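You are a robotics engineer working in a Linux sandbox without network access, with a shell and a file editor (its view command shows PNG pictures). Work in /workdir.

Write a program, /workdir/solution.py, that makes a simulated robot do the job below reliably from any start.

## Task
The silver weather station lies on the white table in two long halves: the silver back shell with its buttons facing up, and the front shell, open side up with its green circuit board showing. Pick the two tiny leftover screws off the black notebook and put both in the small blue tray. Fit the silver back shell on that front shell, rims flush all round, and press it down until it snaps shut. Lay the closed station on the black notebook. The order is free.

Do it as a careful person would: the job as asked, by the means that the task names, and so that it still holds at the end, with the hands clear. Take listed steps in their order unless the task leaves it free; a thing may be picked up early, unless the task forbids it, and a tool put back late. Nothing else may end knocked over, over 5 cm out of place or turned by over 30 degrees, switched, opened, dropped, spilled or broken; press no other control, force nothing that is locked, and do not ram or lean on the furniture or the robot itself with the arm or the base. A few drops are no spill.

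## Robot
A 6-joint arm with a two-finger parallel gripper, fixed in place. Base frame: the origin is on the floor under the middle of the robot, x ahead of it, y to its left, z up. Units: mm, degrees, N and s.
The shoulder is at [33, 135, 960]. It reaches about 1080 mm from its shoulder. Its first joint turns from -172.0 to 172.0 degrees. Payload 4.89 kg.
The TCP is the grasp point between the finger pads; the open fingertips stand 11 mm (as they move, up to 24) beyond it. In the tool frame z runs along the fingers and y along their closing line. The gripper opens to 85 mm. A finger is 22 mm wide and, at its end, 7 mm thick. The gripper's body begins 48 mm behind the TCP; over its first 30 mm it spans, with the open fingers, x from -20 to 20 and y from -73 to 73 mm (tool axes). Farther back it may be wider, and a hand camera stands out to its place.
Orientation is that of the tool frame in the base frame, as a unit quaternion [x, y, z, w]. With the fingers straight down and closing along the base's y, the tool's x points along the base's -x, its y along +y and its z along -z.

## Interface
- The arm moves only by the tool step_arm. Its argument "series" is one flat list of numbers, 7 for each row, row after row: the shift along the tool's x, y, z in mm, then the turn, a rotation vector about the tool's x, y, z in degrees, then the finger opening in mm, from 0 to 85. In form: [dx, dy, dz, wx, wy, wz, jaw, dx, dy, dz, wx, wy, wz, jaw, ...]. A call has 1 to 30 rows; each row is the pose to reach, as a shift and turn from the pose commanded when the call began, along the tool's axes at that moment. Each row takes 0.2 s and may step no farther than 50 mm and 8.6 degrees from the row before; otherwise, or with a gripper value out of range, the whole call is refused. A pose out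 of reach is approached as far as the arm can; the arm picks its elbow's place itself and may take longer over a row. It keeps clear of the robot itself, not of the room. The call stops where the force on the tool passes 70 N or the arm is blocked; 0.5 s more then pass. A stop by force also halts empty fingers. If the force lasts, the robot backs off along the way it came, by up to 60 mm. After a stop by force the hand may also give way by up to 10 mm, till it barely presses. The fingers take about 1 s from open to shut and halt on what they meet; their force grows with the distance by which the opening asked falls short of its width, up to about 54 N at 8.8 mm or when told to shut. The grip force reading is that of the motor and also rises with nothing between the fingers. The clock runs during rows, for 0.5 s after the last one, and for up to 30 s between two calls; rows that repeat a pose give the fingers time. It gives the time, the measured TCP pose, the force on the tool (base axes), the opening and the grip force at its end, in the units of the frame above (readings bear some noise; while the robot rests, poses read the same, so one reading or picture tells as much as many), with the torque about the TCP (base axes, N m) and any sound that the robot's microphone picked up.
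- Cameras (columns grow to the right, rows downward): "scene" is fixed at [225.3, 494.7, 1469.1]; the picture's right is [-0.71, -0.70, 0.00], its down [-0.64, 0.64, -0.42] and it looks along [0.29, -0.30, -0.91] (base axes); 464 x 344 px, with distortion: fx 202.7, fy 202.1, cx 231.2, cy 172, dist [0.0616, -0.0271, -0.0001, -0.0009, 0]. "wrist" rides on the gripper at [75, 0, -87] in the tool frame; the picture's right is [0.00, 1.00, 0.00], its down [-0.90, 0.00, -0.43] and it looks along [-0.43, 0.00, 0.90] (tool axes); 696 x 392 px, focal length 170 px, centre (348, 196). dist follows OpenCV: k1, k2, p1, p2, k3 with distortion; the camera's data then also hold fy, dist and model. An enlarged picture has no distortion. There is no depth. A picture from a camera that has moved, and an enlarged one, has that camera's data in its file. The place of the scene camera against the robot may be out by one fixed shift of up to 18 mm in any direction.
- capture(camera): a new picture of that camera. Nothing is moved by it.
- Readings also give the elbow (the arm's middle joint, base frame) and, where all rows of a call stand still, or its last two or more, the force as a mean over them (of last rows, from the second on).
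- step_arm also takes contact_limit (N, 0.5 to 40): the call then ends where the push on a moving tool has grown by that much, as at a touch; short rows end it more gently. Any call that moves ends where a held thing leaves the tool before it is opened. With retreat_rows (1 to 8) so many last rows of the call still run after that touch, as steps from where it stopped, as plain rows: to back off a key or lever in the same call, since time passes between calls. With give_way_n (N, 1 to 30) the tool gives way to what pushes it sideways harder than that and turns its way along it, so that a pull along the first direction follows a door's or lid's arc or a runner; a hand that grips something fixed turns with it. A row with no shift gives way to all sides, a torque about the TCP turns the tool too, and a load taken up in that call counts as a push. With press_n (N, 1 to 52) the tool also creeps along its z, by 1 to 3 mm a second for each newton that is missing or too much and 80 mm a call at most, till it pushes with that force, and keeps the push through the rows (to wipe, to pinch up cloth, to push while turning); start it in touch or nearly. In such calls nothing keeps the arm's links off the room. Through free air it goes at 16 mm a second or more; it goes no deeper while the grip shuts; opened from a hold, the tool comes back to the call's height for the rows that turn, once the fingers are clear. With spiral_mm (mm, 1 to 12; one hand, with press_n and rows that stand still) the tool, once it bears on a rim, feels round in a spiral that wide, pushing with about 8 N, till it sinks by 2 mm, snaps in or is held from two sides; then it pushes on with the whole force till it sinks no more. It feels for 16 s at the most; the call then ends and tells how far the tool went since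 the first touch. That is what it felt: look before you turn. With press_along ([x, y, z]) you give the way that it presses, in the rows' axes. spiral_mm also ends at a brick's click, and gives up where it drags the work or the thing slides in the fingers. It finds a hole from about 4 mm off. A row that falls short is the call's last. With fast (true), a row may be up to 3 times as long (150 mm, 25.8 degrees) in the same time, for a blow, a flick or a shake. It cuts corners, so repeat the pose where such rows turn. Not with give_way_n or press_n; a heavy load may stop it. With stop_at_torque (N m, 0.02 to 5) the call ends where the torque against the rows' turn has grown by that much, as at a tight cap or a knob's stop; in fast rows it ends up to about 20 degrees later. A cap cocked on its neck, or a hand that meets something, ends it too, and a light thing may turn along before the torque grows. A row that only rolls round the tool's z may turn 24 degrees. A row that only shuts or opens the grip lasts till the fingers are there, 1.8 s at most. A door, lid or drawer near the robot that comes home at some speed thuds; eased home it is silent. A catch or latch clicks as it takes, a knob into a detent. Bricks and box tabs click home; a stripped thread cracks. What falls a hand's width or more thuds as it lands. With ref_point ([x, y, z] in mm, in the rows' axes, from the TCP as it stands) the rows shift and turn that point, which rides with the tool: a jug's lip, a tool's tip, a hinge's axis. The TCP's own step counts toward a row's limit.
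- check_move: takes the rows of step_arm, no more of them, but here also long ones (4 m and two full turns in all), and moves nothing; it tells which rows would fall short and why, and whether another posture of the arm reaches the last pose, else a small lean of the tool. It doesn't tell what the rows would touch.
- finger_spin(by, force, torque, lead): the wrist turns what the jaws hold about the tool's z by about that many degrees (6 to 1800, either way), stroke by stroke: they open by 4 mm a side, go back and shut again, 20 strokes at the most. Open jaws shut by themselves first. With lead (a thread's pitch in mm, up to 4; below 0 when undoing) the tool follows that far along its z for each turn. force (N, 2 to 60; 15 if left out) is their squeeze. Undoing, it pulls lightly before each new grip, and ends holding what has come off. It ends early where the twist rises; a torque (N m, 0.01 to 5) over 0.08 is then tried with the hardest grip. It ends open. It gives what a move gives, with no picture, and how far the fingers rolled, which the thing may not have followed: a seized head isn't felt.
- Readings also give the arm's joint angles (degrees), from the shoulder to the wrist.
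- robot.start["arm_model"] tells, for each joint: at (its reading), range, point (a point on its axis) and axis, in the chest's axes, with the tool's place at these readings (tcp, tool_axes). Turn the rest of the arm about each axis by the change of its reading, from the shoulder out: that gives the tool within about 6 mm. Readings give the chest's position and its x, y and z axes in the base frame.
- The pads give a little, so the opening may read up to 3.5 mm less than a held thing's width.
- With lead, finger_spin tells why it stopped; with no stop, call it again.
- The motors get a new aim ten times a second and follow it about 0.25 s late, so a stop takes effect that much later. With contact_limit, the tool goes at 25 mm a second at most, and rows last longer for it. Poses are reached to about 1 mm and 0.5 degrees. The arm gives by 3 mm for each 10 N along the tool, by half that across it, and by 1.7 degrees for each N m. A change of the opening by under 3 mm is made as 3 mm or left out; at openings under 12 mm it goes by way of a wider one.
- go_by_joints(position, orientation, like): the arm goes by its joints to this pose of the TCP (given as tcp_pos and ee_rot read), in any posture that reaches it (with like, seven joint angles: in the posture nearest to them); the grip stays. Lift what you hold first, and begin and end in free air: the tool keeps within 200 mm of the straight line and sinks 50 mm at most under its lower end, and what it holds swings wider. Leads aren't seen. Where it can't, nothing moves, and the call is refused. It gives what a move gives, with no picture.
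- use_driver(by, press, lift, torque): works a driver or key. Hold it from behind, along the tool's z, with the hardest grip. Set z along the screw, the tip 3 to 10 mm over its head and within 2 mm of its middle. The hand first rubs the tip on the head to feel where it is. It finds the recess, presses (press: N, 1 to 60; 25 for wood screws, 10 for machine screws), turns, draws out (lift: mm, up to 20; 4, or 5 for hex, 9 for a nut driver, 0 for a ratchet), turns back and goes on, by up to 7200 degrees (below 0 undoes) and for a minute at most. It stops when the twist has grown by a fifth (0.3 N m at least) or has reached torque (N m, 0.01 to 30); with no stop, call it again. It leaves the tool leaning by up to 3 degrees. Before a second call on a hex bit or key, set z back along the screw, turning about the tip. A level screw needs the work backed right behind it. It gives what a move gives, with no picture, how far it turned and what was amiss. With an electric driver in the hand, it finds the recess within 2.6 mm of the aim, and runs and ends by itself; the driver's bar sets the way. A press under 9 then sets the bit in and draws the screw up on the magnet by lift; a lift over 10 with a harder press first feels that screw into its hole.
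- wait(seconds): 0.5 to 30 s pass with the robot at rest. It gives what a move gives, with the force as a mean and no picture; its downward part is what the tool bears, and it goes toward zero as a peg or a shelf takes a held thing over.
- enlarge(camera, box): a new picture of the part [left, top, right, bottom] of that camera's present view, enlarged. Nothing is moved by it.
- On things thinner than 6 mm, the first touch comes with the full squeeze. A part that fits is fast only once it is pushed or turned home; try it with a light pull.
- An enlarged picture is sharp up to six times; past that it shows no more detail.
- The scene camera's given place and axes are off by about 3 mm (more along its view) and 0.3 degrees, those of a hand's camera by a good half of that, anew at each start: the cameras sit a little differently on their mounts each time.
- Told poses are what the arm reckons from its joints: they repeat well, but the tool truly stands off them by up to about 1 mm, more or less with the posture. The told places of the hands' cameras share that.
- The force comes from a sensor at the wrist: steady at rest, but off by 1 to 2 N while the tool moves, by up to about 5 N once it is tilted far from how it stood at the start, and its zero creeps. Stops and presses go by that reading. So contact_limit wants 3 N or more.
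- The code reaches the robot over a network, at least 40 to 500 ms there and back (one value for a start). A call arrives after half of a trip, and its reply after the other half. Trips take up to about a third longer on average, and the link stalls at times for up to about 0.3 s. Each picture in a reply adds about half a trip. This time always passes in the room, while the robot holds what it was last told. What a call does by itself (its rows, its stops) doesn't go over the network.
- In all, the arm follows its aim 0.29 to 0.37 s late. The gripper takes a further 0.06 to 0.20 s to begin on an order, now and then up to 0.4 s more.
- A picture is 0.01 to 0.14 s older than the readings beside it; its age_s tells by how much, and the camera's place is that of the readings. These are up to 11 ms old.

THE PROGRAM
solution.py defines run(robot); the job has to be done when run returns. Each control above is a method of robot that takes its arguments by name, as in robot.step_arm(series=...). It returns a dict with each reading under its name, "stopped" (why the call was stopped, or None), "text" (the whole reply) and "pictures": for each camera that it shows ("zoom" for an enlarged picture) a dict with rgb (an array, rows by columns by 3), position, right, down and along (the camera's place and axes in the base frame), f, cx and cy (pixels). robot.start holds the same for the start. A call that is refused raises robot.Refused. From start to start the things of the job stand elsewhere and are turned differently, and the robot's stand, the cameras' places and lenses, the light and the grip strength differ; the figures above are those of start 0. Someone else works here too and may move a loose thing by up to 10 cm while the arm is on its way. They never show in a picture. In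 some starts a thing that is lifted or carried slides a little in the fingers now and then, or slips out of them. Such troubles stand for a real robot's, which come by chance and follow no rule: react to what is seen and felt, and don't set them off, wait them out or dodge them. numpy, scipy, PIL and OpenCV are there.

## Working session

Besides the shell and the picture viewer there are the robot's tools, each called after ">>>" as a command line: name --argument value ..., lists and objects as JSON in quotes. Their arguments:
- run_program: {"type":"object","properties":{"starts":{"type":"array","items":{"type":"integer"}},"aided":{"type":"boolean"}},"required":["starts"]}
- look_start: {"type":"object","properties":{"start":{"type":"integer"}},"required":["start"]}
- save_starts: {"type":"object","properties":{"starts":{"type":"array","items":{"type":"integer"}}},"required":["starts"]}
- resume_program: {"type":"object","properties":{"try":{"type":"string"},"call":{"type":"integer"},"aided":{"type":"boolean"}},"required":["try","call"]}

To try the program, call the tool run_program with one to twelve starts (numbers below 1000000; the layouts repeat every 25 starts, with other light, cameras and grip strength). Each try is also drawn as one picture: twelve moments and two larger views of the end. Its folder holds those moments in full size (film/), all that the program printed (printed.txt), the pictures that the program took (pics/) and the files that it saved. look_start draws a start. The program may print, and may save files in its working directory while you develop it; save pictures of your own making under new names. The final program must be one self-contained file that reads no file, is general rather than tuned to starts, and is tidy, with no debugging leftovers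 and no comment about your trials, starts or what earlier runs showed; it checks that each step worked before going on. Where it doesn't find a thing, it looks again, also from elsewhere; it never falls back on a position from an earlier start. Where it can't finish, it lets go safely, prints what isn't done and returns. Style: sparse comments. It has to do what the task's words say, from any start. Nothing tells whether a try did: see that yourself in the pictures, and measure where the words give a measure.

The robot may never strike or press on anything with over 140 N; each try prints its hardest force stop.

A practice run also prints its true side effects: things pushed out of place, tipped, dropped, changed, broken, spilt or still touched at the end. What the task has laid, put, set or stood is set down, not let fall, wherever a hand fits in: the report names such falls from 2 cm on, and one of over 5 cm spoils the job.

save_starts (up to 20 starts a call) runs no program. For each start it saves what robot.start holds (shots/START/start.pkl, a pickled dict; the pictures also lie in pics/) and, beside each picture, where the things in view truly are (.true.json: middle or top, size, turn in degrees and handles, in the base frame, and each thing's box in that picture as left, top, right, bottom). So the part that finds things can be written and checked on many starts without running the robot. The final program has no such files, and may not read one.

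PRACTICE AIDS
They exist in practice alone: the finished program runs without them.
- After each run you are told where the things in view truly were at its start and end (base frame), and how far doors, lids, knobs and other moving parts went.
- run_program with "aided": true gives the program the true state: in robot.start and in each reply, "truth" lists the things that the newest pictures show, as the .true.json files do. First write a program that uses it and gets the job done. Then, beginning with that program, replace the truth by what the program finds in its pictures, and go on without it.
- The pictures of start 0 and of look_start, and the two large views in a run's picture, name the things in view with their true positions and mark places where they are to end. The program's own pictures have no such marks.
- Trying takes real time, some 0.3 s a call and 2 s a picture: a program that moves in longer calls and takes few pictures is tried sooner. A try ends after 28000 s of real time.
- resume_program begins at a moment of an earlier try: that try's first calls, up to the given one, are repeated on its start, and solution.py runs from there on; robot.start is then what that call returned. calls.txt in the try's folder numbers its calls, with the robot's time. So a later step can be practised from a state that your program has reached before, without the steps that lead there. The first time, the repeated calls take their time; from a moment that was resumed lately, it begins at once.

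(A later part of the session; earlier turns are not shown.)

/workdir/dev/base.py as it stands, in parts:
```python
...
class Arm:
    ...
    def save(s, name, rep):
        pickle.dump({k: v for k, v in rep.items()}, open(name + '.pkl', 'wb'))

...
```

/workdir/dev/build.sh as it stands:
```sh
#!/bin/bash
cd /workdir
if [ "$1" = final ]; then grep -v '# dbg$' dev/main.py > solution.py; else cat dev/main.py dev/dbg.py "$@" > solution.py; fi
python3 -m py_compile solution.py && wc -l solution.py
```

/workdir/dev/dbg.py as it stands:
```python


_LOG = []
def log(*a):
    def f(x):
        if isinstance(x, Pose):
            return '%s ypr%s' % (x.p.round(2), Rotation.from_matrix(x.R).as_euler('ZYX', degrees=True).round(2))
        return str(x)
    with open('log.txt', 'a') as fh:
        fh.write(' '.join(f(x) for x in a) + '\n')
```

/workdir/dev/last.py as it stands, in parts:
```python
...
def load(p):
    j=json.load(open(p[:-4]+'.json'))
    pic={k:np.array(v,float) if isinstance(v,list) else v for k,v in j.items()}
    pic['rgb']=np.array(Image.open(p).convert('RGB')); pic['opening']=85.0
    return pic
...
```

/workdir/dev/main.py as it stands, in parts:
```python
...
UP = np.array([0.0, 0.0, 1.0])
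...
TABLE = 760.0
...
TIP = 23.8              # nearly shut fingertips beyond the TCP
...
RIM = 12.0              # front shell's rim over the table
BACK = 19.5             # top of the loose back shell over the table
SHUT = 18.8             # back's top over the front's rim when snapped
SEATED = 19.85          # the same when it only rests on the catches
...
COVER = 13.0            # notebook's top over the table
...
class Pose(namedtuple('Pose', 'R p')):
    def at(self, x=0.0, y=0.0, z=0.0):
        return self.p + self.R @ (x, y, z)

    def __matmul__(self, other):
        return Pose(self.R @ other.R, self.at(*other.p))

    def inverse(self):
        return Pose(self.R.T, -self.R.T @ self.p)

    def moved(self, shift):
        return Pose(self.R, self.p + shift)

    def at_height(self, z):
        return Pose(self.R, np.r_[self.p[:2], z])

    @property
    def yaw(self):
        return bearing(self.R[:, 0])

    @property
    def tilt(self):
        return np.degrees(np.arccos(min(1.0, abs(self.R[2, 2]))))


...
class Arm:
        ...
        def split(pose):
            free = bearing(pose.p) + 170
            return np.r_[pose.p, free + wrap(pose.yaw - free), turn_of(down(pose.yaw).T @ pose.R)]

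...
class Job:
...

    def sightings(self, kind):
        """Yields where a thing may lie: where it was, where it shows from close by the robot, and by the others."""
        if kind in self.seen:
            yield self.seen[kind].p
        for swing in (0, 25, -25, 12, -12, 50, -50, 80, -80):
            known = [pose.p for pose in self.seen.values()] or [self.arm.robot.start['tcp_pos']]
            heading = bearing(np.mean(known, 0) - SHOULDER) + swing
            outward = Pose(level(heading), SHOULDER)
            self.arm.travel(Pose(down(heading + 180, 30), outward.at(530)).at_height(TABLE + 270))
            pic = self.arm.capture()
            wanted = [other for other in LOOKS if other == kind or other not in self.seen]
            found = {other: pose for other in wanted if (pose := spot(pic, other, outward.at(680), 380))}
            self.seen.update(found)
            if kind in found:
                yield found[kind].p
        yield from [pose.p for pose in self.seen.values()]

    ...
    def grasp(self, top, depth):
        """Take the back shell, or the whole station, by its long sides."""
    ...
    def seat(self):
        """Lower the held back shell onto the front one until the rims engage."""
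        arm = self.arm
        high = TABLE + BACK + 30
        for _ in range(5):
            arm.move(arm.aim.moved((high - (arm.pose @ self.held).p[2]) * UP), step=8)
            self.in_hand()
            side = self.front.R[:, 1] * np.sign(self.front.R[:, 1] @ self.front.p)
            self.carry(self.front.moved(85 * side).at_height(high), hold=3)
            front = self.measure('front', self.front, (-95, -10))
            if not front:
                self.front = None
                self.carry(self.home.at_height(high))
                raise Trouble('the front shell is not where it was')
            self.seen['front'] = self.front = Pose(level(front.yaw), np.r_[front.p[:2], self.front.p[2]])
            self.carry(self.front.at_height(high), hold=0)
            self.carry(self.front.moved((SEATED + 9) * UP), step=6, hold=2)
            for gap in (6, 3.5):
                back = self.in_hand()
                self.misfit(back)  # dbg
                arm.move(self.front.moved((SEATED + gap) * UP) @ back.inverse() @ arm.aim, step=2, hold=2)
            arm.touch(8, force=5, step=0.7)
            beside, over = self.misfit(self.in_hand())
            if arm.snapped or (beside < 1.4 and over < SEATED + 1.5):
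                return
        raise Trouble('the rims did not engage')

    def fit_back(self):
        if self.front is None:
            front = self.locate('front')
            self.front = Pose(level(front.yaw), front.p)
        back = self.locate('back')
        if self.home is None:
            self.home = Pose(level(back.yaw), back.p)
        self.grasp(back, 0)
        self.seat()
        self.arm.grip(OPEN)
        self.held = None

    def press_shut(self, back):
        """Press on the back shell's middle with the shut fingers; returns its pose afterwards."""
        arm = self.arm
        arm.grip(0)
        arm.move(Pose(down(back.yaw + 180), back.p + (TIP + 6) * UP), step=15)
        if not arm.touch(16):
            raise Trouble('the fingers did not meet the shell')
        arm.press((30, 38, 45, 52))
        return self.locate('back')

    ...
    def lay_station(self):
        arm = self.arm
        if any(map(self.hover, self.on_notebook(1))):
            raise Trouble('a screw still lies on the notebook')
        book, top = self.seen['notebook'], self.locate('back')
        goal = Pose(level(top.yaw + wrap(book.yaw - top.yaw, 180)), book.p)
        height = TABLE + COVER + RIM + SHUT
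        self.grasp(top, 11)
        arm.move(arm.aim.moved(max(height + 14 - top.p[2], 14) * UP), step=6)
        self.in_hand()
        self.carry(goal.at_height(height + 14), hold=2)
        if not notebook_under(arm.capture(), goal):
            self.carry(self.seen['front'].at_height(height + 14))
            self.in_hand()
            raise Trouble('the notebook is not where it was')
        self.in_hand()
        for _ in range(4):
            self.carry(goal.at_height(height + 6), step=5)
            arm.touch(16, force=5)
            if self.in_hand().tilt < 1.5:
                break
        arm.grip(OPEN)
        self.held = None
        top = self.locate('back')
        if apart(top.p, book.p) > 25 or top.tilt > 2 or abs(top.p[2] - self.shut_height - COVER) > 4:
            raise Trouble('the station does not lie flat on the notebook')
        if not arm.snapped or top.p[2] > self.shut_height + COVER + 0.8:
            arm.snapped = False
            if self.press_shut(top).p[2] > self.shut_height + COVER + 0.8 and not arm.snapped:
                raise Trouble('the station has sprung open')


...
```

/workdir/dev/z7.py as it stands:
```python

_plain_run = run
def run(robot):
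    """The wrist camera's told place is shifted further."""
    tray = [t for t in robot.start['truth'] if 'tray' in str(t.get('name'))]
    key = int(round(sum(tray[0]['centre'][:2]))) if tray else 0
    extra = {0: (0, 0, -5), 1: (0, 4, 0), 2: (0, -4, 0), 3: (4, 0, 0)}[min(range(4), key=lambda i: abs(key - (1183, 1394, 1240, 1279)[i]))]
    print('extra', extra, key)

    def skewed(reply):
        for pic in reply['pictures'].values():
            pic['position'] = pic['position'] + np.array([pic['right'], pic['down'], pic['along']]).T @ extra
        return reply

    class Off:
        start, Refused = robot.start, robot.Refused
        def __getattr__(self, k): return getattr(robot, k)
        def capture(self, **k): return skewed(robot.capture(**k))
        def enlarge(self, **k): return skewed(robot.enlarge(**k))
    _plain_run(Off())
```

>>> run_program --starts '[401,408,416,407]' --aided true

```text
start 401: the program ran to its end; ended at 274 s after 266 calls; force stops 0; side effects: none; picture: runs/049_start401/film.png
truly, at the start (base frame, mm): screw tray middle [540.0, 643.0, 768.0], turned 38.0 degrees; silver weather station middle [495.0, 495.0, 767.0], turned -45.0 degrees; notebook middle [679.0, 283.0, 766.0], turned 45.0 degrees
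truly, at the end (base frame, mm): screw tray middle [540.0, 643.0, 768.0], turned 38.0 degrees; silver weather station middle [506.0, 506.0, 767.0], turned -45.0 degrees; notebook middle [679.0, 283.0, 766.0], turned 45.0 degrees; silver station talk button middle [590.0, 422.0, 767.0], slid to -0.0 (shut 0.0, open 1.0); stand cord middle [794.0, 501.0, 765.0]; silver station unit button middle [542.0, 478.0, 790.0], slid to -0.0 (shut 0.0, open 1.0); silver station hour button middle [534.0, 470.0, 790.0], slid to -0.0 (shut 0.0, open 1.0); silver station channel button middle [551.0, 487.0, 790.0], slid to -0.0 (shut 0.0, open 1.0); silver station alarm button middle [525.0, 461.0, 790.0], slid to -0.0 (shut 0.0, open 1.0); charger start button middle [960.0, 416.0, 788.0], slid to -0.0 (shut 0.0, open 1.0); silver station back shell middle [506.0, 506.0, 783.0], turned -45.0 degrees; battery charger middle [944.0, 449.0, 773.0], turned -41.0 degrees; silver station battery cover middle [456.0, 556.0, 792.0], turned -45.0 degrees; sponge middle [1061.0, 502.0, 776.0]; stand adapter plug middle [1119.0, 196.0, 890.0], turned -135.0 degrees; battery charger cord middle [1118.0, 325.0, 779.0]
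truly, parts that move: silver station alarm button slides from 0 (shut) to 1 (open) mm: -0 at the start, -0 to -0 on the way, -0 at the end; silver station hour button slides from 0 (shut) to 1 (open) mm: -0 at the start, -0 to -0 on the way, -0 at the end; silver station talk button slides from 0 (shut) to 1 (open) mm: -0 at the start, -0 to -0 on the way, -0 at the end; tester button slides from 0 (shut) to 1 (open) mm: -0 at the start, -0 to -0 on the way, -0 at the end; battery tester slot spring slides from 0 (shut) to 2 (open) mm: -0 at the start, -0 to -0 on the way, -0 at the end; silver station unit button slides from 0 (shut) to 1 (open) mm: -0 at the start, -0 to -0 on the way, -0 at the end; silver station channel button slides from 0 (shut) to 1 (open) mm: -0 at the start, -0 to -0 on the way, -0 at the end; sensor send button slides from 0 (shut) to 1 (open) mm: -0 at the start, -0 to -0 on the way, -0 at the end
extra (0, 0, -5) 1183
close_station: the back shell does not sit flush
close_station: the back shell does not sit flush
close_station: the back shell does not sit flush
close_station: the back shell does not sit flush
close_station: the back shell does not sit flush
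Not done: closing the station
Not done: laying the station on the notebook

start 408: the program ran to its end; ended at 273 s after 228 calls; force stops 0; side effects: none; picture: runs/049_start408/film.png
truly, at the start (base frame, mm): screw tray middle [813.0, 581.0, 768.0], turned 27.0 degrees; silver weather station middle [495.0, 495.0, 767.0], turned -45.0 degrees; notebook middle [679.0, 283.0, 766.0], turned 45.0 degrees; silver station back shell middle [283.0, 707.0, 770.0], turned -45.0 degrees; silver station battery cover middle [232.0, 758.0, 779.0], turned -45.0 degrees; cross-head screwdriver middle [378.0, 866.0, 769.0], turned -25.0 degrees
truly, at the end (base frame, mm): case screw middle [808.0, 579.0, 766.0], turned -69.0 degrees; screw tray middle [813.0, 581.0, 768.0], turned 27.0 degrees; case screw middle [826.0, 591.0, 765.0], turned -69.0 degrees; silver weather station middle [680.0, 290.0, 780.0], turned -45.0 degrees; notebook middle [679.0, 283.0, 766.0], turned 45.0 degrees; silver station back shell middle [680.0, 290.0, 794.0], turned -45.0 degrees; silver station hour button middle [707.0, 254.0, 802.0], slid to -0.0 (shut 0.0, open 1.0); silver station unit button middle [716.0, 263.0, 802.0], slid to -0.0 (shut 0.0, open 1.0); silver station alarm button middle [699.0, 246.0, 802.0], slid to -0.0 (shut 0.0, open 1.0); silver station channel button middle [724.0, 271.0, 802.0], slid to -0.0 (shut 0.0, open 1.0); silver station battery cover middle [629.0, 341.0, 804.0], turned -45.0 degrees; stand cord middle [794.0, 501.0, 765.0]; charger second slot spring middle [895.0, 474.0, 783.0], slid to -0.0 (shut 0.0, open 2.0); charger start button middle [960.0, 416.0, 788.0], slid to -0.0 (shut 0.0, open 1.0); charger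 first slot spring middle [912.0, 494.0, 783.0], slid to -0.0 (shut 0.0, open 2.0); battery charger middle [944.0, 449.0, 773.0], turned -41.0 degrees
truly, parts that move: silver station alarm button slides from 0 (shut) to 1 (open) mm: -0 at the start, -0 to -0 on the way, -0 at the end; silver station hour button slides from 0 (shut) to 1 (open) mm: -0 at the start, -0 to -0 on the way, -0 at the end; silver station unit button slides from 0 (shut) to 1 (open) mm: -0 at the start, -0 to -0 on the way, -0 at the end; silver station channel button slides from 0 (shut) to 1 (open) mm: -0 at the start, -0 to -0 on the way, -0 at the end; silver station talk button slides from 0 (shut) to 1 (open) mm: -0 at the start, -0 to -0 on the way, -0 at the end; tester button slides from 0 (shut) to 1 (open) mm: -0 at the start, -0 to -0 on the way, -0 at the end; charger start button slides from 0 (shut) to 1 (open) mm: -0 at the start, -0 to -0 on the way, -0 at the end; grey station talk button slides from 0 (shut) to 1 (open) mm: -0 at the start, -0 to -0 on the way, -0 at the end
extra (0, 4, 0) 1394
lay_station: the shell has slipped

start 416: the program ran to its end; ended at 254 s after 210 calls; force stops 0; side effects: none; picture: runs/049_start416/film.png
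truly, at the start (base frame, mm): screw tray middle [691.0, 549.0, 768.0], turned -126.0 degrees; silver weather station middle [530.0, 460.0, 767.0], turned -45.0 degrees; notebook middle [714.0, 247.0, 766.0], turned 45.0 degrees; silver station back shell middle [318.0, 672.0, 770.0], turned -45.0 degrees; silver station battery cover middle [268.0, 723.0, 779.0], turned -45.0 degrees
truly, at the end (base frame, mm): screw tray middle [691.0, 549.0, 768.0], turned -126.0 degrees; silver weather station middle [721.0, 242.0, 780.0], turned -44.0 degrees; notebook middle [720.0, 246.0, 766.0], turned 46.0 degrees; silver station back shell middle [721.0, 242.0, 794.0], turned -44.0 degrees; silver station unit button middle [758.0, 216.0, 802.0], slid to -0.0 (shut 0.0, open 1.0); silver station hour button middle [750.0, 207.0, 802.0], slid to -0.0 (shut 0.0, open 1.0); silver station channel button middle [766.0, 224.0, 802.0], slid to -0.0 (shut 0.0, open 1.0); silver station alarm button middle [741.0, 198.0, 802.0], slid to -0.0 (shut 0.0, open 1.0); silver station battery cover middle [670.0, 292.0, 804.0], turned -44.0 degrees; stand cord middle [829.0, 465.0, 765.0]; charger second slot spring middle [930.0, 439.0, 783.0], slid to -0.0 (shut 0.0, open 2.0); charger start button middle [996.0, 381.0, 788.0], slid to -0.0 (shut 0.0, open 1.0); charger first slot spring middle [948.0, 459.0, 783.0], slid to -0.0 (shut 0.0, open 2.0); battery charger middle [979.0, 414.0, 773.0], turned -41.0 degrees; stand adapter plug middle [1155.0, 160.0, 890.0], turned -135.0 degrees; sponge middle [1096.0, 467.0, 776.0]
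truly, parts that move: silver station alarm button slides from 0 (shut) to 1 (open) mm: -0 at the start, -0 to -0 on the way, -0 at the end; silver station hour button slides from 0 (shut) to 1 (open) mm: -0 at the start, -0 to -0 on the way, -0 at the end; silver station unit button slides from 0 (shut) to 1 (open) mm: -0 at the start, -0 to -0 on the way, -0 at the end; silver station channel button slides from 0 (shut) to 1 (open) mm: -0 at the start, -0 to -0 on the way, -0 at the end; silver station talk button slides from 0 (shut) to 1 (open) mm: -0 at the start, -0 to -0 on the way, -0 at the end; tester button slides from 0 (shut) to 1 (open) mm: -0 at the start, -0 to -0 on the way, -0 at the end; charger second slot spring slides from 0 (shut) to 2 (open) mm: -0 at the start, -0 to -0 on the way, -0 at the end; charger start button slides from 0 (shut) to 1 (open) mm: -0 at the start, -0 to -0 on the way, -0 at the end
extra (0, -4, 0) 1240

start 407: the program ran to its end; ended at 210 s after 194 calls; force stops 0; side effects: none; picture: runs/049_start407/film.png
truly, at the start (base frame, mm): screw tray middle [709.0, 570.0, 768.0], turned -118.0 degrees; silver weather station middle [530.0, 530.0, 767.0], turned -45.0 degrees; notebook middle [714.0, 318.0, 766.0], turned 45.0 degrees
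truly, at the end (base frame, mm): screw tray middle [708.0, 570.0, 768.0], turned -118.0 degrees; silver weather station middle [711.0, 315.0, 780.0], turned -44.0 degrees; notebook middle [720.0, 317.0, 766.0], turned 46.0 degrees; silver station back shell middle [711.0, 315.0, 794.0], turned -44.0 degrees; silver station unit button middle [748.0, 288.0, 802.0], slid to -0.0 (shut 0.0, open 1.0); silver station hour button middle [740.0, 280.0, 802.0], slid to -0.0 (shut 0.0, open 1.0); silver station channel button middle [756.0, 297.0, 802.0], slid to -0.0 (shut 0.0, open 1.0); silver station alarm button middle [731.0, 271.0, 802.0], slid to -0.0 (shut 0.0, open 1.0); silver station battery cover middle [660.0, 364.0, 804.0], turned -44.0 degrees; stand cord middle [829.0, 536.0, 765.0]; charger second slot spring middle [930.0, 509.0, 783.0], slid to -0.0 (shut 0.0, open 2.0); charger start button middle [996.0, 451.0, 788.0], slid to -0.0 (shut 0.0, open 1.0); charger first slot spring middle [948.0, 530.0, 783.0], slid to -0.0 (shut 0.0, open 2.0); battery charger middle [979.0, 484.0, 773.0], turned -41.0 degrees; stand adapter plug middle [1155.0, 231.0, 890.0], turned -135.0 degrees
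truly, parts that move: silver station alarm button slides from 0 (shut) to 1 (open) mm: -0 at the start, -0 to -0 on the way, -0 at the end; silver station hour button slides from 0 (shut) to 1 (open) mm: -0 at the start, -0 to -0 on the way, -0 at the end; silver station talk button slides from 0 (shut) to 1 (open) mm: -0 at the start, -0 to -0 on the way, -0 at the end; tester button slides from 0 (shut) to 1 (open) mm: -0 at the start, -0 to -0 on the way, -0 at the end; battery tester slot spring slides from 0 (shut) to 2 (open) mm: -0 at the start, -0 to -0 on the way, -0 at the end; silver station unit button slides from 0 (shut) to 1 (open) mm: -0 at the start, -0 to -0 on the way, -0 at the end; silver station channel button slides from 0 (shut) to 1 (open) mm: -0 at the start, -0 to -0 on the way, -0 at the end; charger start button slides from 0 (shut) to 1 (open) mm: -0 at the start, -0 to -0 on the way, -0 at the end
extra (4, 0, 0) 1279
```

```bash
cd /workdir && grep -v "blob\|spot" runs/049_start401/log.txt | sed -n 5,62p | cut -c1-150; echo ======; awk '/STEP lay/{f=1} f' runs/049_start408/log.txt | grep -v "blob\|spot" | cut -c1-150 | head -32
```

```text
     > 18.0 [465.5, 467.1, 953.5] [-0.1, 0.2, 0.2] 85.2 0.0 {}   
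     > 22.3 [488.1, 499.8, 855.1] [-0.6, 0.4, 0.9] 85.2 0.1 {}   
     > 23.8 [488.2, 499.8, 831.7] [0.1, -0.3, 1.1] 85.2 0.0 {}   
   fit front 12 14 0.34 [495.09 496.32 779.21] ypr[-44.99  -0.24   0.13]
     > 25.3 [488.3, 499.9, 854.9] [0.0, 0.3, -0.2] 85.2 0.1 {}   
     > 27.6 [269.6, 717.8, 854.9] [-0.2, 0.1, 0.2] 85.2 0.0 {}   
     > 29.1 [269.7, 717.9, 839.5] [0.1, -0.4, 0.7] 85.2 0.2 {}   
   fit back 9 9 0.14 [283.43 708.94 787.32] ypr[-44.88  -0.25  -0.86]
     > 30.9 [277.3, 713.9, 809.2] [-0.3, 0.4, -0.1] 85.2 0.0 {}   
     > 32.9 [276.8, 714.2, 786.9] [0.0, -0.5, 0.2] 85.2 0.1 {'contact_limit': 6}   
     > 35.2 [276.8, 713.9, 788.2] [-0.7, 0.1, 3.3] 70.8 43.8 {}   
     > 36.7 [277.0, 714.0, 809.3] [0.6, -0.3, -0.5] 70.8 42.9 {}   
   fit back 6 6 0.19 [283.64 709.49 808.19] ypr[-44.91  -0.38  -0.72]
   held [-7.89  1.48  1.09] ypr[-179.75    0.35 -179.74]
     > 41.1 [547.7, 561.2, 810.1] [-0.1, 0.5, -0.9] 70.8 43.5 {}   
   fit front 8 8 0.74 [495.23 496.71 778.92] ypr[-4.487e+01 -4.000e-02  3.000e-02]
     > 42.9 [488.0, 501.1, 810.5] [0.3, 0.9, -1.3] 70.8 44.0 {}   
     > 44.3 [487.8, 501.0, 808.8] [0.3, 0.2, -1.2] 70.8 43.7 {}   
   fit back 6 6 0.19 [494.82 496.56 807.66] ypr[-44.83  -0.22   0.07]
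   held [-8.12  1.79  1.11] ypr[-179.84    0.39 -179.73]
   misfit [[-0.18, -0.48, 28.02], [-0.18, -0.31, 28.88]]
     > 46.2 [488.1, 501.1, 806.3] [0.2, -0.3, -0.7] 70.8 43.6 {}   
   fit back 6 6 0.20 [494.84 496.45 805.07] ypr[-44.85   0.21  -0.17]
   held [-8.07  1.44  1.12] ypr[-179.81    0.44 -179.65]
   misfit [[-0.09, -0.49, 26.28], [-0.09, -0.43, 25.45]]
     > 48.2 [489.2, 502.0, 803.9] [0.2, 0.0, -1.3] 70.8 44.3 {}   
     > 50.7 [489.2, 501.8, 800.8] [0.0, 0.2, 0.6] 70.8 43.5 {'contact_limit': 5} stopped in row 10: the force on the tool changed by as much as was as
   fit back 6 6 0.19 [496.11 497.32 799.7 ] ypr[-44.84  -0.17   0.14]
   held [-8.07  1.68  1.05] ypr[-179.82    0.45 -179.62]
   misfit [[0.2, 1.0, 20.16], [0.19, 1.11, 20.83]]
     > 52.9 [489.2, 501.8, 800.8] [-0.4, 0.4, 1.1] 85.2 0.1 {}   
     > 54.7 [490.8, 502.6, 859.9] [0.1, 0.2, 0.0] 85.2 0.1 {}   
   fit back 9 9 0.16 [493.59 494.11 799.23] ypr[-44.92  -0.23  -1.15]
   misfit [[0.68, -2.92, 19.58], [0.68, -3.09, 20.46]]
     > 56.3 [490.7, 502.6, 859.8] [0.0, 0.3, -0.1] 85.2 0.2 {}   
STEP close_station
     > 57.8 [487.7, 499.7, 859.6] [0.2, 0.6, 0.1] 85.2 0.0 {}   
   fit back 9 9 0.17 [493.49 494.06 799.45] ypr[-44.9   -0.25  -1.13]
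     > 59.6 [487.7, 499.1, 821.6] [-0.1, 0.5, 1.1] 85.2 0.0 {}   
     > 61.5 [487.7, 499.0, 799.3] [0.0, -0.1, 1.1] 85.2 0.0 {'contact_limit': 6}   
     > 63.8 [487.5, 499.0, 800.2] [0.0, 0.0, 3.3] 71.1 43.7 {}   
     > 65.2 [487.4, 499.8, 809.1] [0.5, 0.3, -0.8] 71.1 44.0 {}   
   fit back 6 6 0.26 [493.84 495.84 807.86] ypr[-44.55  -0.16  -0.54]
   held [-7.36  1.73  1.23] ypr[ 1.7989e+02 -2.0000e-02 -1.7950e+02]
     > 67.8 [548.1, 560.7, 810.4] [0.1, 0.3, -0.7] 71.1 43.7 {}   
   fit front 8 8 0.38 [496.72 498.1  779.06] ypr[-4.455e+01 -2.300e-01 -1.000e-02]
     > 69.6 [489.8, 501.8, 810.4] [0.2, 0.0, -0.4] 71.1 43.6 {}   
     > 70.9 [490.0, 502.0, 809.2] [0.2, -0.6, -1.1] 71.1 43.8 {}   
   fit back 6 6 0.18 [496.15 497.82 807.92] ypr[-4.455e+01  1.800e-01 -2.000e-02]
   held [-7.31  1.37  1.26] ypr[ 1.7988e+02 -8.0000e-02 -1.7936e+02]
   misfit [[-0.21, -0.59, 29.05], [-0.21, -0.6, 28.37]]
     > 72.9 [491.0, 502.6, 806.5] [-0.6, 0.0, -0.4] 71.1 43.9 {}   
   fit back 6 6 0.37 [497.29 498.32 805.21] ypr[-44.49   0.21  -0.1 ]
   held [-7.49  1.39  1.26] ypr[ 1.7982e+02 -1.0000e-01 -1.7944e+02]
   misfit [[0.25, 0.45, 26.4], [0.25, 0.66, 25.61]]
     > 74.9 [489.9, 502.4, 803.8] [-0.3, -0.3, -0.6] 71.1 43.6 {}   
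     > 77.2 [489.9, 502.4, 800.9] [0.1, 0.6, 1.4] 71.1 44.2 {'contact_limit': 5} stopped in row 9: the force on the tool changed by as much as was ask
   fit back 6 6 0.19 [496.25 498.23 799.47] ypr[-44.55  -0.18   0.15]
======
STEP lay_station
find notebook
     > 204.7 [649.1, 271.4, 953.6] [0.5, 0.8, -1.0] 85.2 0.0 {}   
     > 208.5 [713.9, 311.7, 881.4] [-0.7, 0.2, 0.3] 85.2 0.0 {}   
     > 214.8 [493.9, 496.5, 853.3] [-0.7, -0.2, 0.0] 85.2 0.0 {}   
     > 216.4 [494.2, 496.6, 852.4] [-0.3, -0.7, 0.3] 85.2 0.0 {}   
   fit back 9 9 0.21 [499.88 491.45 793.7 ] ypr[-44.69  -0.05   0.08]
     > 218.7 [494.5, 496.5, 814.2] [-0.6, 0.0, 0.2] 85.2 0.1 {}   
     > 221.1 [494.7, 496.7, 780.9] [-0.2, -0.1, 0.0] 85.2 0.0 {'contact_limit': 6}   
     > 223.5 [494.7, 496.6, 781.1] [-0.9, -0.6, 1.3] 73.2 51.1 {}   
     > 225.5 [494.4, 496.6, 804.5] [-1.2, 0.0, -2.2] 73.2 50.9 {}   
   fit back 3 3 0.00 [499.8  491.52 817.31] ypr[-44.54  -0.08  -0.19]
     > 230.0 [494.3, 496.8, 781.1] [-0.5, -0.3, -2.2] 73.2 51.0 {'contact_limit': 4} stopped in row 15: the force on the tool changed by as much as wa
     > 231.5 [494.3, 496.9, 781.1] [-0.5, -0.2, -0.1] 85.2 0.0 {}   
     > 233.3 [494.0, 496.5, 854.9] [-0.7, -0.3, -0.6] 85.2 0.0 {}   
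STEP lay_station
find notebook
     > 237.1 [649.0, 271.7, 954.6] [-0.4, 1.0, -0.9] 85.2 0.1 {}   
     > 241.0 [712.4, 312.2, 883.6] [-0.5, -0.3, 0.2] 85.2 0.1 {}   
     > 247.4 [493.1, 497.2, 854.6] [-0.5, -0.4, -0.3] 85.2 0.1 {}   
     > 249.0 [493.4, 497.0, 853.7] [-0.6, -0.3, 0.1] 85.2 0.0 {}   
   fit back 9 9 0.20 [499.73 492.13 793.89] ypr[-44.54  -0.05   0.06]
     > 251.3 [493.7, 497.2, 816.0] [-0.5, -0.2, 0.5] 85.2 0.1 {}   
     > 253.7 [493.6, 497.8, 782.9] [-0.6, 0.1, 0.3] 85.2 0.2 {'contact_limit': 6}   
     > 256.1 [493.5, 497.8, 783.3] [-1.0, -0.6, 1.5] 72.8 51.0 {}   
     > 257.9 [493.6, 497.7, 807.0] [-0.4, -0.1, -2.6] 72.8 51.2 {}   
   fit back 6 6 0.38 [500.1  492.03 817.2 ] ypr[-44.52   0.05  -0.  ]
   held [ -8.64   0.6  -10.17] ypr[179.96  -0.24 179.55]
     > 262.3 [677.6, 291.8, 807.1] [-0.6, 0.0, -2.6] 72.8 50.6 {}   
   under [4.13 4.46 4.07 4.27 5.23 5.33]
   fit back 6 6 0.31 [684.01 286.24 817.83] ypr[-44.99  -0.17   0.43]
   held [ -8.52   0.74 -10.68] ypr[ 1.7996e+02 -1.4000e-01  1.7968e+02]
```

```bash
cd /workdir && grep -E "STEP|misfit|fit front" runs/049_start401/log.txt | cut -c1-110 | head -36; grep -n -A4 " 225.5 " runs/049_start408/calls.txt; python3 - <<'E'
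from PIL import Image
import glob,os,json
def zs(d): return sorted(glob.glob(d+'/pics/*_zoom.png'),key=lambda p:int(os.path.basename(p).split('_')[0]))
z=zs('runs/049_start408')
c=[p for p in z if json.load(open(p[:-4]+'.json'))['f']<500 and json.load(open(p[:-4]+'.json'))['f']>480]
pair=c[-8:-6]
z2=zs('runs/049_start401')
print([os.path.basename(p) for p in z2[:24]])
pair+=[z2[15],z2[17]]
print(pair,[json.load(open(p[:-4]+'.json'))['cy'] for p in pair])
a=[Image.open(p) for p in pair]
w,h=a[0].size
m=Image.new('RGB',(2*w,2*h))
for i,im in enumerate(a): m.paste(im,((i%2)*w,(i//2)*h))
m.save('pics/a.png')
E
```

```text
STEP close_station
   fit front 12 14 0.34 [495.09 496.32 779.21] ypr[-44.99  -0.24   0.13]
   fit front 8 8 0.74 [495.23 496.71 778.92] ypr[-4.487e+01 -4.000e-02  3.000e-02]
   misfit [[-0.18, -0.48, 28.02], [-0.18, -0.31, 28.88]]
   misfit [[-0.09, -0.49, 26.28], [-0.09, -0.43, 25.45]]
   misfit [[0.2, 1.0, 20.16], [0.19, 1.11, 20.83]]
   misfit [[0.68, -2.92, 19.58], [0.68, -3.09, 20.46]]
STEP close_station
   fit front 8 8 0.38 [496.72 498.1  779.06] ypr[-4.455e+01 -2.300e-01 -1.000e-02]
   misfit [[-0.21, -0.59, 29.05], [-0.21, -0.6, 28.37]]
   misfit [[0.25, 0.45, 26.4], [0.25, 0.66, 25.61]]
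   misfit [[-0.43, -0.22, 19.91], [-0.43, -0.25, 20.62]]
   misfit [[0.45, 9.67, 18.85], [0.44, 7.62, 19.48]]
STEP close_station
   fit front 8 8 0.47 [500.03 501.75 779.03] ypr[-4.462e+01 -2.300e-01 -1.000e-02]
   misfit [[0.59, -0.07, 28.51], [0.59, -0.76, 28.87]]
   misfit [[-0.24, 0.77, 25.86], [-0.24, 0.2, 26.06]]
   misfit [[-0.15, -0.84, 20.16], [-0.15, 0.38, 20.86]]
   misfit [[0.17, -2.9, 20.52], [0.09, 2.94, 21.09]]
STEP close_station
   fit front 8 8 0.62 [501.04 502.39 779.11] ypr[-4.486e+01 -2.500e-01 -3.000e-02]
   misfit [[0.59, -0.16, 28.58], [0.58, -0.88, 27.08]]
   misfit [[-0.23, -0.26, 26.4], [-0.24, 0.97, 26.6]]
   misfit [[0.25, 0.49, 20.23], [0.25, -0.19, 20.89]]
   misfit [[0.09, 4.82, 18.78], [0.09, 4.32, 19.53]]
STEP close_station
   fit front 8 8 0.56 [501.79 503.51 779.14] ypr[-4.462e+01 -2.300e-01 -3.000e-02]
   misfit [[-1.11, -0.32, 28.39], [-1.11, -0.46, 28.81]]
   misfit [[0.03, 0.37, 26.02], [0.03, 0.21, 26.39]]
   misfit [[0.49, -0.02, 20.06], [0.49, -0.19, 20.63]]
   misfit [[0.36, 6.65, 20.15], [0.36, 4.89, 20.81]]
STEP clear_screws
186:186 225.5 s step_arm
187-187 225.7 s enlarge
188-188 225.9 s enlarge
189-189 230.0 s step_arm
190-190 231.5 s step_arm
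['013_zoom.png', '014_zoom.png', '015_zoom.png', '020_zoom.png', '021_zoom.png', '022_zoom.png', '028_zoom.png', '029_zoom.png', '032_zoom.png', '033_zoom.png', '036_zoom.png', '037_zoom.png', '040_zoom.png', '041_zoom.png', '044_zoom.png', '045_zoom.png', '049_zoom.png', '050_zoom.png', '051_zoom.png', '054_zoom.png', '055_zoom.png', '056_zoom.png', '063_zoom.png', '064_zoom.png']
['runs/049_start408/pics/216_zoom.png', 'runs/049_start408/pics/217_zoom.png', 'runs/049_start401/pics/045_zoom.png', 'runs/049_start401/pics/050_zoom.png'] [568.4, 49.6, 92.2, 223.8]
```

View /workdir/pics/a.png

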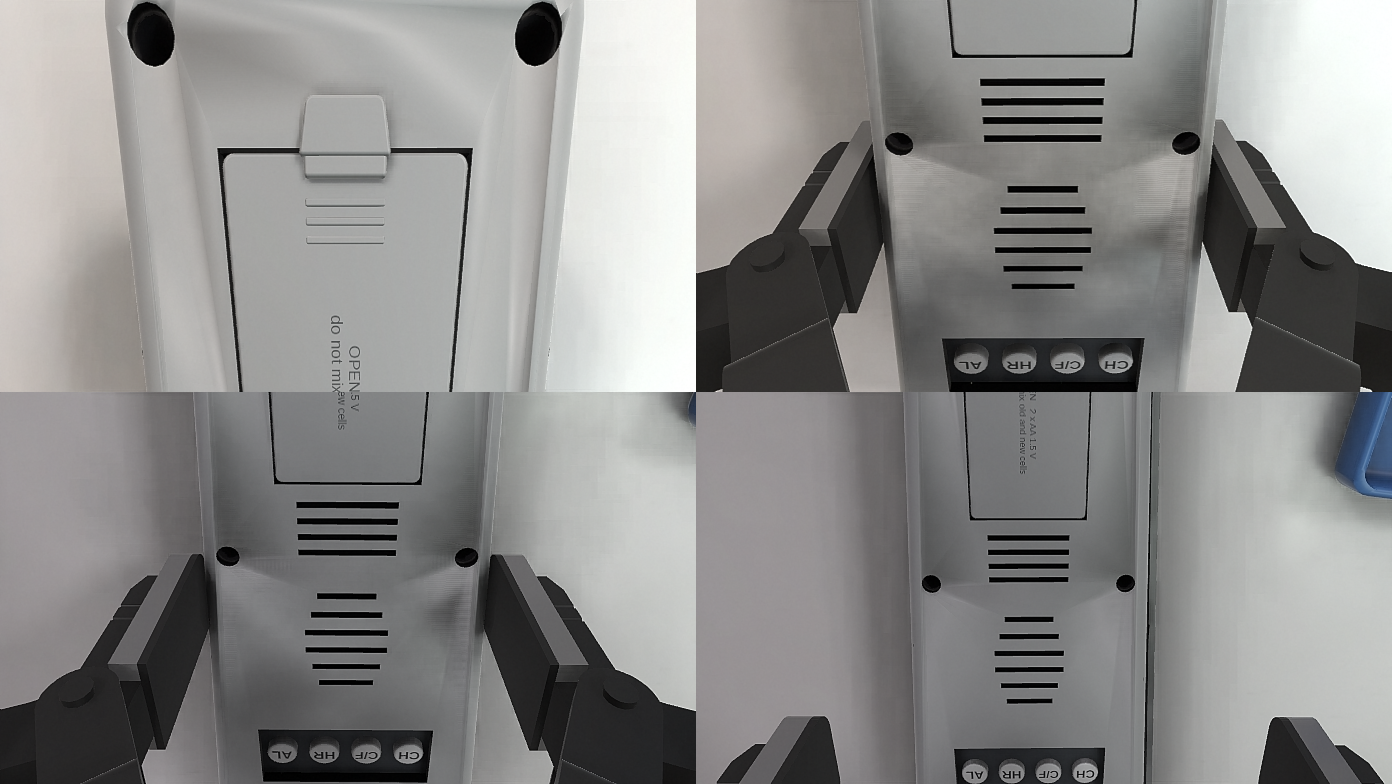

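```bash
cd /workdir && python3 - <<'E'
p='dev/main.py'
s=open(p).read()
def rep(a,b):
    global s
    assert s.count(a)==1,(a,s.count(a))
    s=s.replace(a,b)
rep("""    def sightings(self, kind):""",'''    @property
    def too_high(self):
        """By how much the camera overstates heights, going by the front shell's known one."""
        return self.front.p[2] - TABLE - RIM

    def sightings(self, kind):''')
rep("high = TABLE + BACK + 30","high = self.front.p[2] + SEATED + 18")
rep("self.grasp(back, 0)","self.grasp(back, self.too_high)")
rep("back.p + (TIP + 6) * UP","back.p + (TIP + 6 - self.too_high) * UP")
rep("""        height = TABLE + COVER + RIM + SHUT
        self.grasp(top, 11)
""","""        height = self.shut_height + COVER
        self.grasp(top, 11 + min(self.too_high, 0))     # any deeper, its end would leave the camera's view
""")
rep("abs(top.p[2] - self.shut_height - COVER) > 4:","abs(top.p[2] - height) > 4:")
rep("if not arm.snapped or top.p[2] > self.shut_height + COVER + 0.8:","if not arm.snapped or top.p[2] > height + 0.8:")
rep("self.press_shut(top).p[2] > self.shut_height + COVER + 0.8 and","self.press_shut(top).p[2] > height + 0.8 and")
open(p,'w').write(s)
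s=open('dev/z7.py').read()
import re
s=re.sub(r"    extra = \{.*\n","    extra = {0: (0, 0, -5), 1: (0, 0, -7), 2: (0, 0, 7), 3: (0, 0, 0)}[min(range(4), key=lambda i: abs(key - (1183, 1394, 1240, 1299)[i]))]\n",s)
open('dev/z7.py','w').write(s)
E
dev/build.sh dev/z7.py; diff dev/main_v4.py dev/main.py
```

```text
1005 solution.py
554a555,559
>     @property
>     def too_high(self):
>         """By how much the camera overstates heights, going by the front shell's known one."""
>         return self.front.p[2] - TABLE - RIM
> 
619c624
<         pose = arm.opening > 60 and self.measure('back', arm.pose @ self.held, (-95, -15), 120)
---
>         pose = arm.opening > 60 and self.measure('back', arm.pose @ self.held, (-108, -15), 120)
652c657
<         high = TABLE + BACK + 30
---
>         high = self.front.p[2] + SEATED + 18
683c688
<         self.grasp(back, 0)
---
>         self.grasp(back, self.too_high)
692c697
<         arm.move(Pose(down(back.yaw + 180), back.p + (TIP + 6) * UP), step=15)
---
>         arm.move(Pose(down(back.yaw + 180), back.p + (TIP + 6 - self.too_high) * UP), step=15)
922,923c927,928
<         height = TABLE + COVER + RIM + SHUT
<         self.grasp(top, 11)
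---
>         height = self.shut_height + COVER
>         self.grasp(top, 11 + min(self.too_high, 0))     # any deeper, its end would leave the camera's view
940c945
<         if apart(top.p, book.p) > 25 or top.tilt > 2 or abs(top.p[2] - height) > 6:
---
>         if apart(top.p, book.p) > 25 or top.tilt > 2 or abs(top.p[2] - height) > 4:
942c947
<         if not arm.snapped or top.p[2] > self.shut_height + COVER + 0.8:
---
>         if not arm.snapped or top.p[2] > height + 0.8:
944c949
<             if self.press_shut(top).p[2] > self.shut_height + COVER + 0.8 and not arm.snapped:
---
>             if self.press_shut(top).p[2] > height + 0.8 and not arm.snapped:
```

>>> run_program --starts '[401,408,416,411]' --aided true

```text
start 401: the program ran to its end; ended at 220 s after 189 calls; force stops 0; side effects: none; picture: runs/050_start401/film.png
truly, at the start (base frame, mm): screw tray middle [540.0, 643.0, 768.0], turned 38.0 degrees; silver weather station middle [495.0, 495.0, 767.0], turned -45.0 degrees; notebook middle [679.0, 283.0, 766.0], turned 45.0 degrees
truly, at the end (base frame, mm): screw tray middle [540.0, 643.0, 768.0], turned 38.0 degrees; silver weather station middle [679.0, 281.0, 780.0], turned -45.0 degrees; notebook middle [679.0, 283.0, 766.0], turned 45.0 degrees; silver station back shell middle [679.0, 281.0, 794.0], turned -45.0 degrees; silver station unit button middle [715.0, 254.0, 802.0], slid to -0.0 (shut 0.0, open 1.0); silver station hour button middle [707.0, 245.0, 802.0], slid to -0.0 (shut 0.0, open 1.0); silver station channel button middle [724.0, 262.0, 802.0], slid to -0.0 (shut 0.0, open 1.0); silver station alarm button middle [698.0, 237.0, 802.0], slid to -0.0 (shut 0.0, open 1.0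); silver station battery cover middle [629.0, 332.0, 804.0], turned -45.0 degrees; stand cord middle [794.0, 501.0, 765.0]; charger second slot spring middle [895.0, 474.0, 783.0], slid to -0.0 (shut 0.0, open 2.0); charger start button middle [960.0, 416.0, 788.0], slid to -0.0 (shut 0.0, open 1.0); charger first slot spring middle [912.0, 494.0, 783.0], slid to -0.0 (shut 0.0, open 2.0); battery charger middle [944.0, 449.0, 773.0], turned -41.0 degrees; stand adapter plug middle [1119.0, 196.0, 890.0], turned -135.0 degrees
truly, parts that move: silver station alarm button slides from 0 (shut) to 1 (open) mm: -0 at the start, -0 to -0 on the way, -0 at the end; silver station hour button slides from 0 (shut) to 1 (open) mm: -0 at the start, -0 to -0 on the way, -0 at the end; silver station talk button slides from 0 (shut) to 1 (open) mm: -0 at the start, -0 to -0 on the way, -0 at the end; tester button slides from 0 (shut) to 1 (open) mm: -0 at the start, -0 to -0 on the way, -0 at the end; battery tester slot spring slides from 0 (shut) to 2 (open) mm: -0 at the start, -0 to -0 on the way, -0 at the end; silver station unit button slides from 0 (shut) to 1 (open) mm: -0 at the start, -0 to -0 on the way, -0 at the end; silver station channel button slides from 0 (shut) to 1 (open) mm: -0 at the start, -0 to -0 on the way, -0 at the end; sensor send button slides from 0 (shut) to 1 (open) mm: -0 at the start, -0 to -0 on the way, -0 at the end
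extra (0, 0, -5) 1183

start 408: the program ran to its end; ended at 243 s after 200 calls; force stops 0; side effects: none; picture: runs/050_start408/film.png
truly, at the start (base frame, mm): screw tray middle [813.0, 581.0, 768.0], turned 27.0 degrees; silver weather station middle [495.0, 495.0, 767.0], turned -45.0 degrees; notebook middle [679.0, 283.0, 766.0], turned 45.0 degrees; silver station back shell middle [283.0, 707.0, 770.0], turned -45.0 degrees; silver station battery cover middle [232.0, 758.0, 779.0], turned -45.0 degrees; cross-head screwdriver middle [378.0, 866.0, 769.0], turned -25.0 degrees
truly, at the end (base frame, mm): case screw middle [805.0, 578.0, 766.0], turned -72.0 degrees; screw tray middle [813.0, 581.0, 768.0], turned 27.0 degrees; case screw middle [821.0, 594.0, 765.0], turned 92.0 degrees; silver weather station middle [682.0, 282.0, 780.0], turned -44.0 degrees; notebook middle [678.0, 284.0, 766.0], turned 45.0 degrees; silver station back shell middle [682.0, 282.0, 794.0], turned -44.0 degrees; silver station unit button middle [718.0, 255.0, 802.0], slid to -0.0 (shut 0.0, open 1.0); silver station hour button middle [710.0, 246.0, 802.0], slid to -0.0 (shut 0.0, open 1.0); silver station channel button middle [726.0, 263.0, 802.0], slid to -0.0 (shut 0.0, open 1.0); silver station alarm button middle [701.0, 237.0, 802.0], slid to -0.0 (shut 0.0, open 1.0); silver station battery cover middle [631.0, 332.0, 804.0], turned -44.0 degrees; stand cord middle [794.0, 501.0, 765.0]; charger second slot spring middle [895.0, 474.0, 783.0], slid to -0.0 (shut 0.0, open 2.0); charger start button middle [960.0, 416.0, 788.0], slid to -0.0 (shut 0.0, open 1.0); charger first slot spring middle [912.0, 494.0, 783.0], slid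 to -0.0 (shut 0.0, open 2.0); battery charger middle [944.0, 449.0, 773.0], turned -41.0 degrees
truly, parts that move: silver station alarm button slides from 0 (shut) to 1 (open) mm: -0 at the start, -0 to -0 on the way, -0 at the end; silver station hour button slides from 0 (shut) to 1 (open) mm: -0 at the start, -0 to -0 on the way, -0 at the end; silver station unit button slides from 0 (shut) to 1 (open) mm: -0 at the start, -0 to -0 on the way, -0 at the end; silver station channel button slides from 0 (shut) to 1 (open) mm: -0 at the start, -0 to -0 on the way, -0 at the end; silver station talk button slides from 0 (shut) to 1 (open) mm: -0 at the start, -0 to -0 on the way, -0 at the end; tester button slides from 0 (shut) to 1 (open) mm: -0 at the start, -0 to -0 on the way, -0 at the end; battery tester slot spring slides from 0 (shut) to 2 (open) mm: -0 at the start, -0 to -0 on the way, -0 at the end; charger start button slides from 0 (shut) to 1 (open) mm: -0 at the start, -0 to -0 on the way, -0 at the end
extra (0, 0, -7) 1394

start 416: the program ran to its end; ended at 254 s after 208 calls; force stops 0; side effects: none; picture: runs/050_start416/film.png
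truly, at the start (base frame, mm): screw tray middle [691.0, 549.0, 768.0], turned -126.0 degrees; silver weather station middle [530.0, 460.0, 767.0], turned -45.0 degrees; notebook middle [714.0, 247.0, 766.0], turned 45.0 degrees; silver station back shell middle [318.0, 672.0, 770.0], turned -45.0 degrees; silver station battery cover middle [268.0, 723.0, 779.0], turned -45.0 degrees
truly, at the end (base frame, mm): screw tray middle [691.0, 549.0, 768.0], turned -126.0 degrees; silver weather station middle [725.0, 249.0, 780.0], turned -44.0 degrees; notebook middle [725.0, 244.0, 766.0], turned 46.0 degrees; silver station back shell middle [725.0, 249.0, 794.0], turned -44.0 degrees; silver station hour button middle [753.0, 213.0, 802.0], slid to -0.0 (shut 0.0, open 1.0); silver station unit button middle [761.0, 222.0, 802.0], slid to -0.0 (shut 0.0, open 1.0); silver station alarm button middle [744.0, 204.0, 802.0], slid to -0.0 (shut 0.0, open 1.0); silver station channel button middle [769.0, 230.0, 802.0], slid to -0.0 (shut 0.0, open 1.0); silver station battery cover middle [673.0, 299.0, 804.0], turned -44.0 degrees; stand cord middle [829.0, 465.0, 765.0]; charger second slot spring middle [930.0, 439.0, 783.0], slid to -0.0 (shut 0.0, open 2.0); charger start button middle [996.0, 381.0, 788.0], slid to -0.0 (shut 0.0, open 1.0); charger first slot spring middle [948.0, 459.0, 783.0], slid to -0.0 (shut 0.0, open 2.0); battery charger middle [979.0, 414.0, 773.0], turned -41.0 degrees; stand adapter plug middle [1155.0, 160.0, 890.0], turned -135.0 degrees; sponge middle [1096.0, 467.0, 776.0]
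truly, parts that move: silver station alarm button slides from 0 (shut) to 1 (open) mm: -0 at the start, -0 to -0 on the way, -0 at the end; silver station hour button slides from 0 (shut) to 1 (open) mm: -0 at the start, -0 to -0 on the way, -0 at the end; silver station unit button slides from 0 (shut) to 1 (open) mm: -0 at the start, -0 to -0 on the way, -0 at the end; silver station channel button slides from 0 (shut) to 1 (open) mm: -0 at the start, -0 to -0 on the way, -0 at the end; silver station talk button slides from 0 (shut) to 1 (open) mm: -0 at the start, -0 to -0 on the way, -0 at the end; tester button slides from 0 (shut) to 1 (open) mm: -0 at the start, -0 to -0 on the way, -0 at the end; charger second slot spring slides from 0 (shut) to 2 (open) mm: -0 at the start, -0 to -0 on the way, -0 at the end; charger start button slides from 0 (shut) to 1 (open) mm: -0 at the start, -0 to -0 on the way, -0 at the end
extra (0, 0, 7) 1240

start 411: the program ran to its end; ended at 284 s after 228 calls; force stops 0; side effects: none; picture: runs/050_start411/film.png
truly, at the start (base frame, mm): screw tray middle [542.0, 757.0, 768.0], turned -40.0 degrees; silver weather station middle [566.0, 566.0, 767.0], turned -45.0 degrees; notebook middle [750.0, 354.0, 766.0], turned 45.0 degrees
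truly, at the end (base frame, mm): screw tray middle [542.0, 758.0, 768.0], turned -40.0 degrees; silver weather station middle [756.0, 352.0, 780.0], turned -43.0 degrees; notebook middle [759.0, 352.0, 766.0], turned 47.0 degrees; silver station back shell middle [756.0, 352.0, 794.0], turned -43.0 degrees; silver station unit button middle [793.0, 326.0, 802.0], slid to -0.0 (shut 0.0, open 1.0); silver station hour button middle [785.0, 317.0, 802.0], slid to -0.0 (shut 0.0, open 1.0); silver station channel button middle [801.0, 335.0, 802.0], slid to -0.0 (shut 0.0, open 1.0); silver station alarm button middle [777.0, 308.0, 802.0], slid to -0.0 (shut 0.0, open 1.0); silver station battery cover middle [704.0, 401.0, 804.0], turned -43.0 degrees; stand cord middle [865.0, 571.0, 765.0]; charger second slot spring middle [965.0, 545.0, 783.0], slid to -0.0 (shut 0.0, open 2.0); charger start button middle [1031.0, 487.0, 788.0], slid to -0.0 (shut 0.0, open 1.0); charger first slot spring middle [983.0, 565.0, 783.0], slid to -0.0 (shut 0.0, open 2.0); battery charger middle [1015.0, 520.0, 773.0], turned -41.0 degrees; sponge middle [1131.0, 573.0, 776.0]; battery charger cord middle [1189.0, 396.0, 779.0]
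truly, parts that move: silver station alarm button slides from 0 (shut) to 1 (open) mm: -0 at the start, -0 to -0 on the way, -0 at the end; silver station hour button slides from 0 (shut) to 1 (open) mm: -0 at the start, -0 to -0 on the way, -0 at the end; silver station talk button slides from 0 (shut) to 1 (open) mm: -0 at the start, -0 to -0 on the way, -0 at the end; tester button slides from 0 (shut) to 1 (open) mm: -0 at the start, -0 to -0 on the way, -0 at the end; silver station unit button slides from 0 (shut) to 1 (open) mm: -0 at the start, -0 to -0 on the way, -0 at the end; silver station channel button slides from 0 (shut) to 1 (open) mm: -0 at the start, -0 to -0 on the way, -0 at the end; charger second slot spring slides from 0 (shut) to 2 (open) mm: -0 at the start, -0 to -0 on the way, -0 at the end; charger first slot spring slides from 0 (shut) to 2 (open) mm: -0 at the start, -0 to -0 on the way, -0 at the end
extra (0, 0, 0) 1299
```

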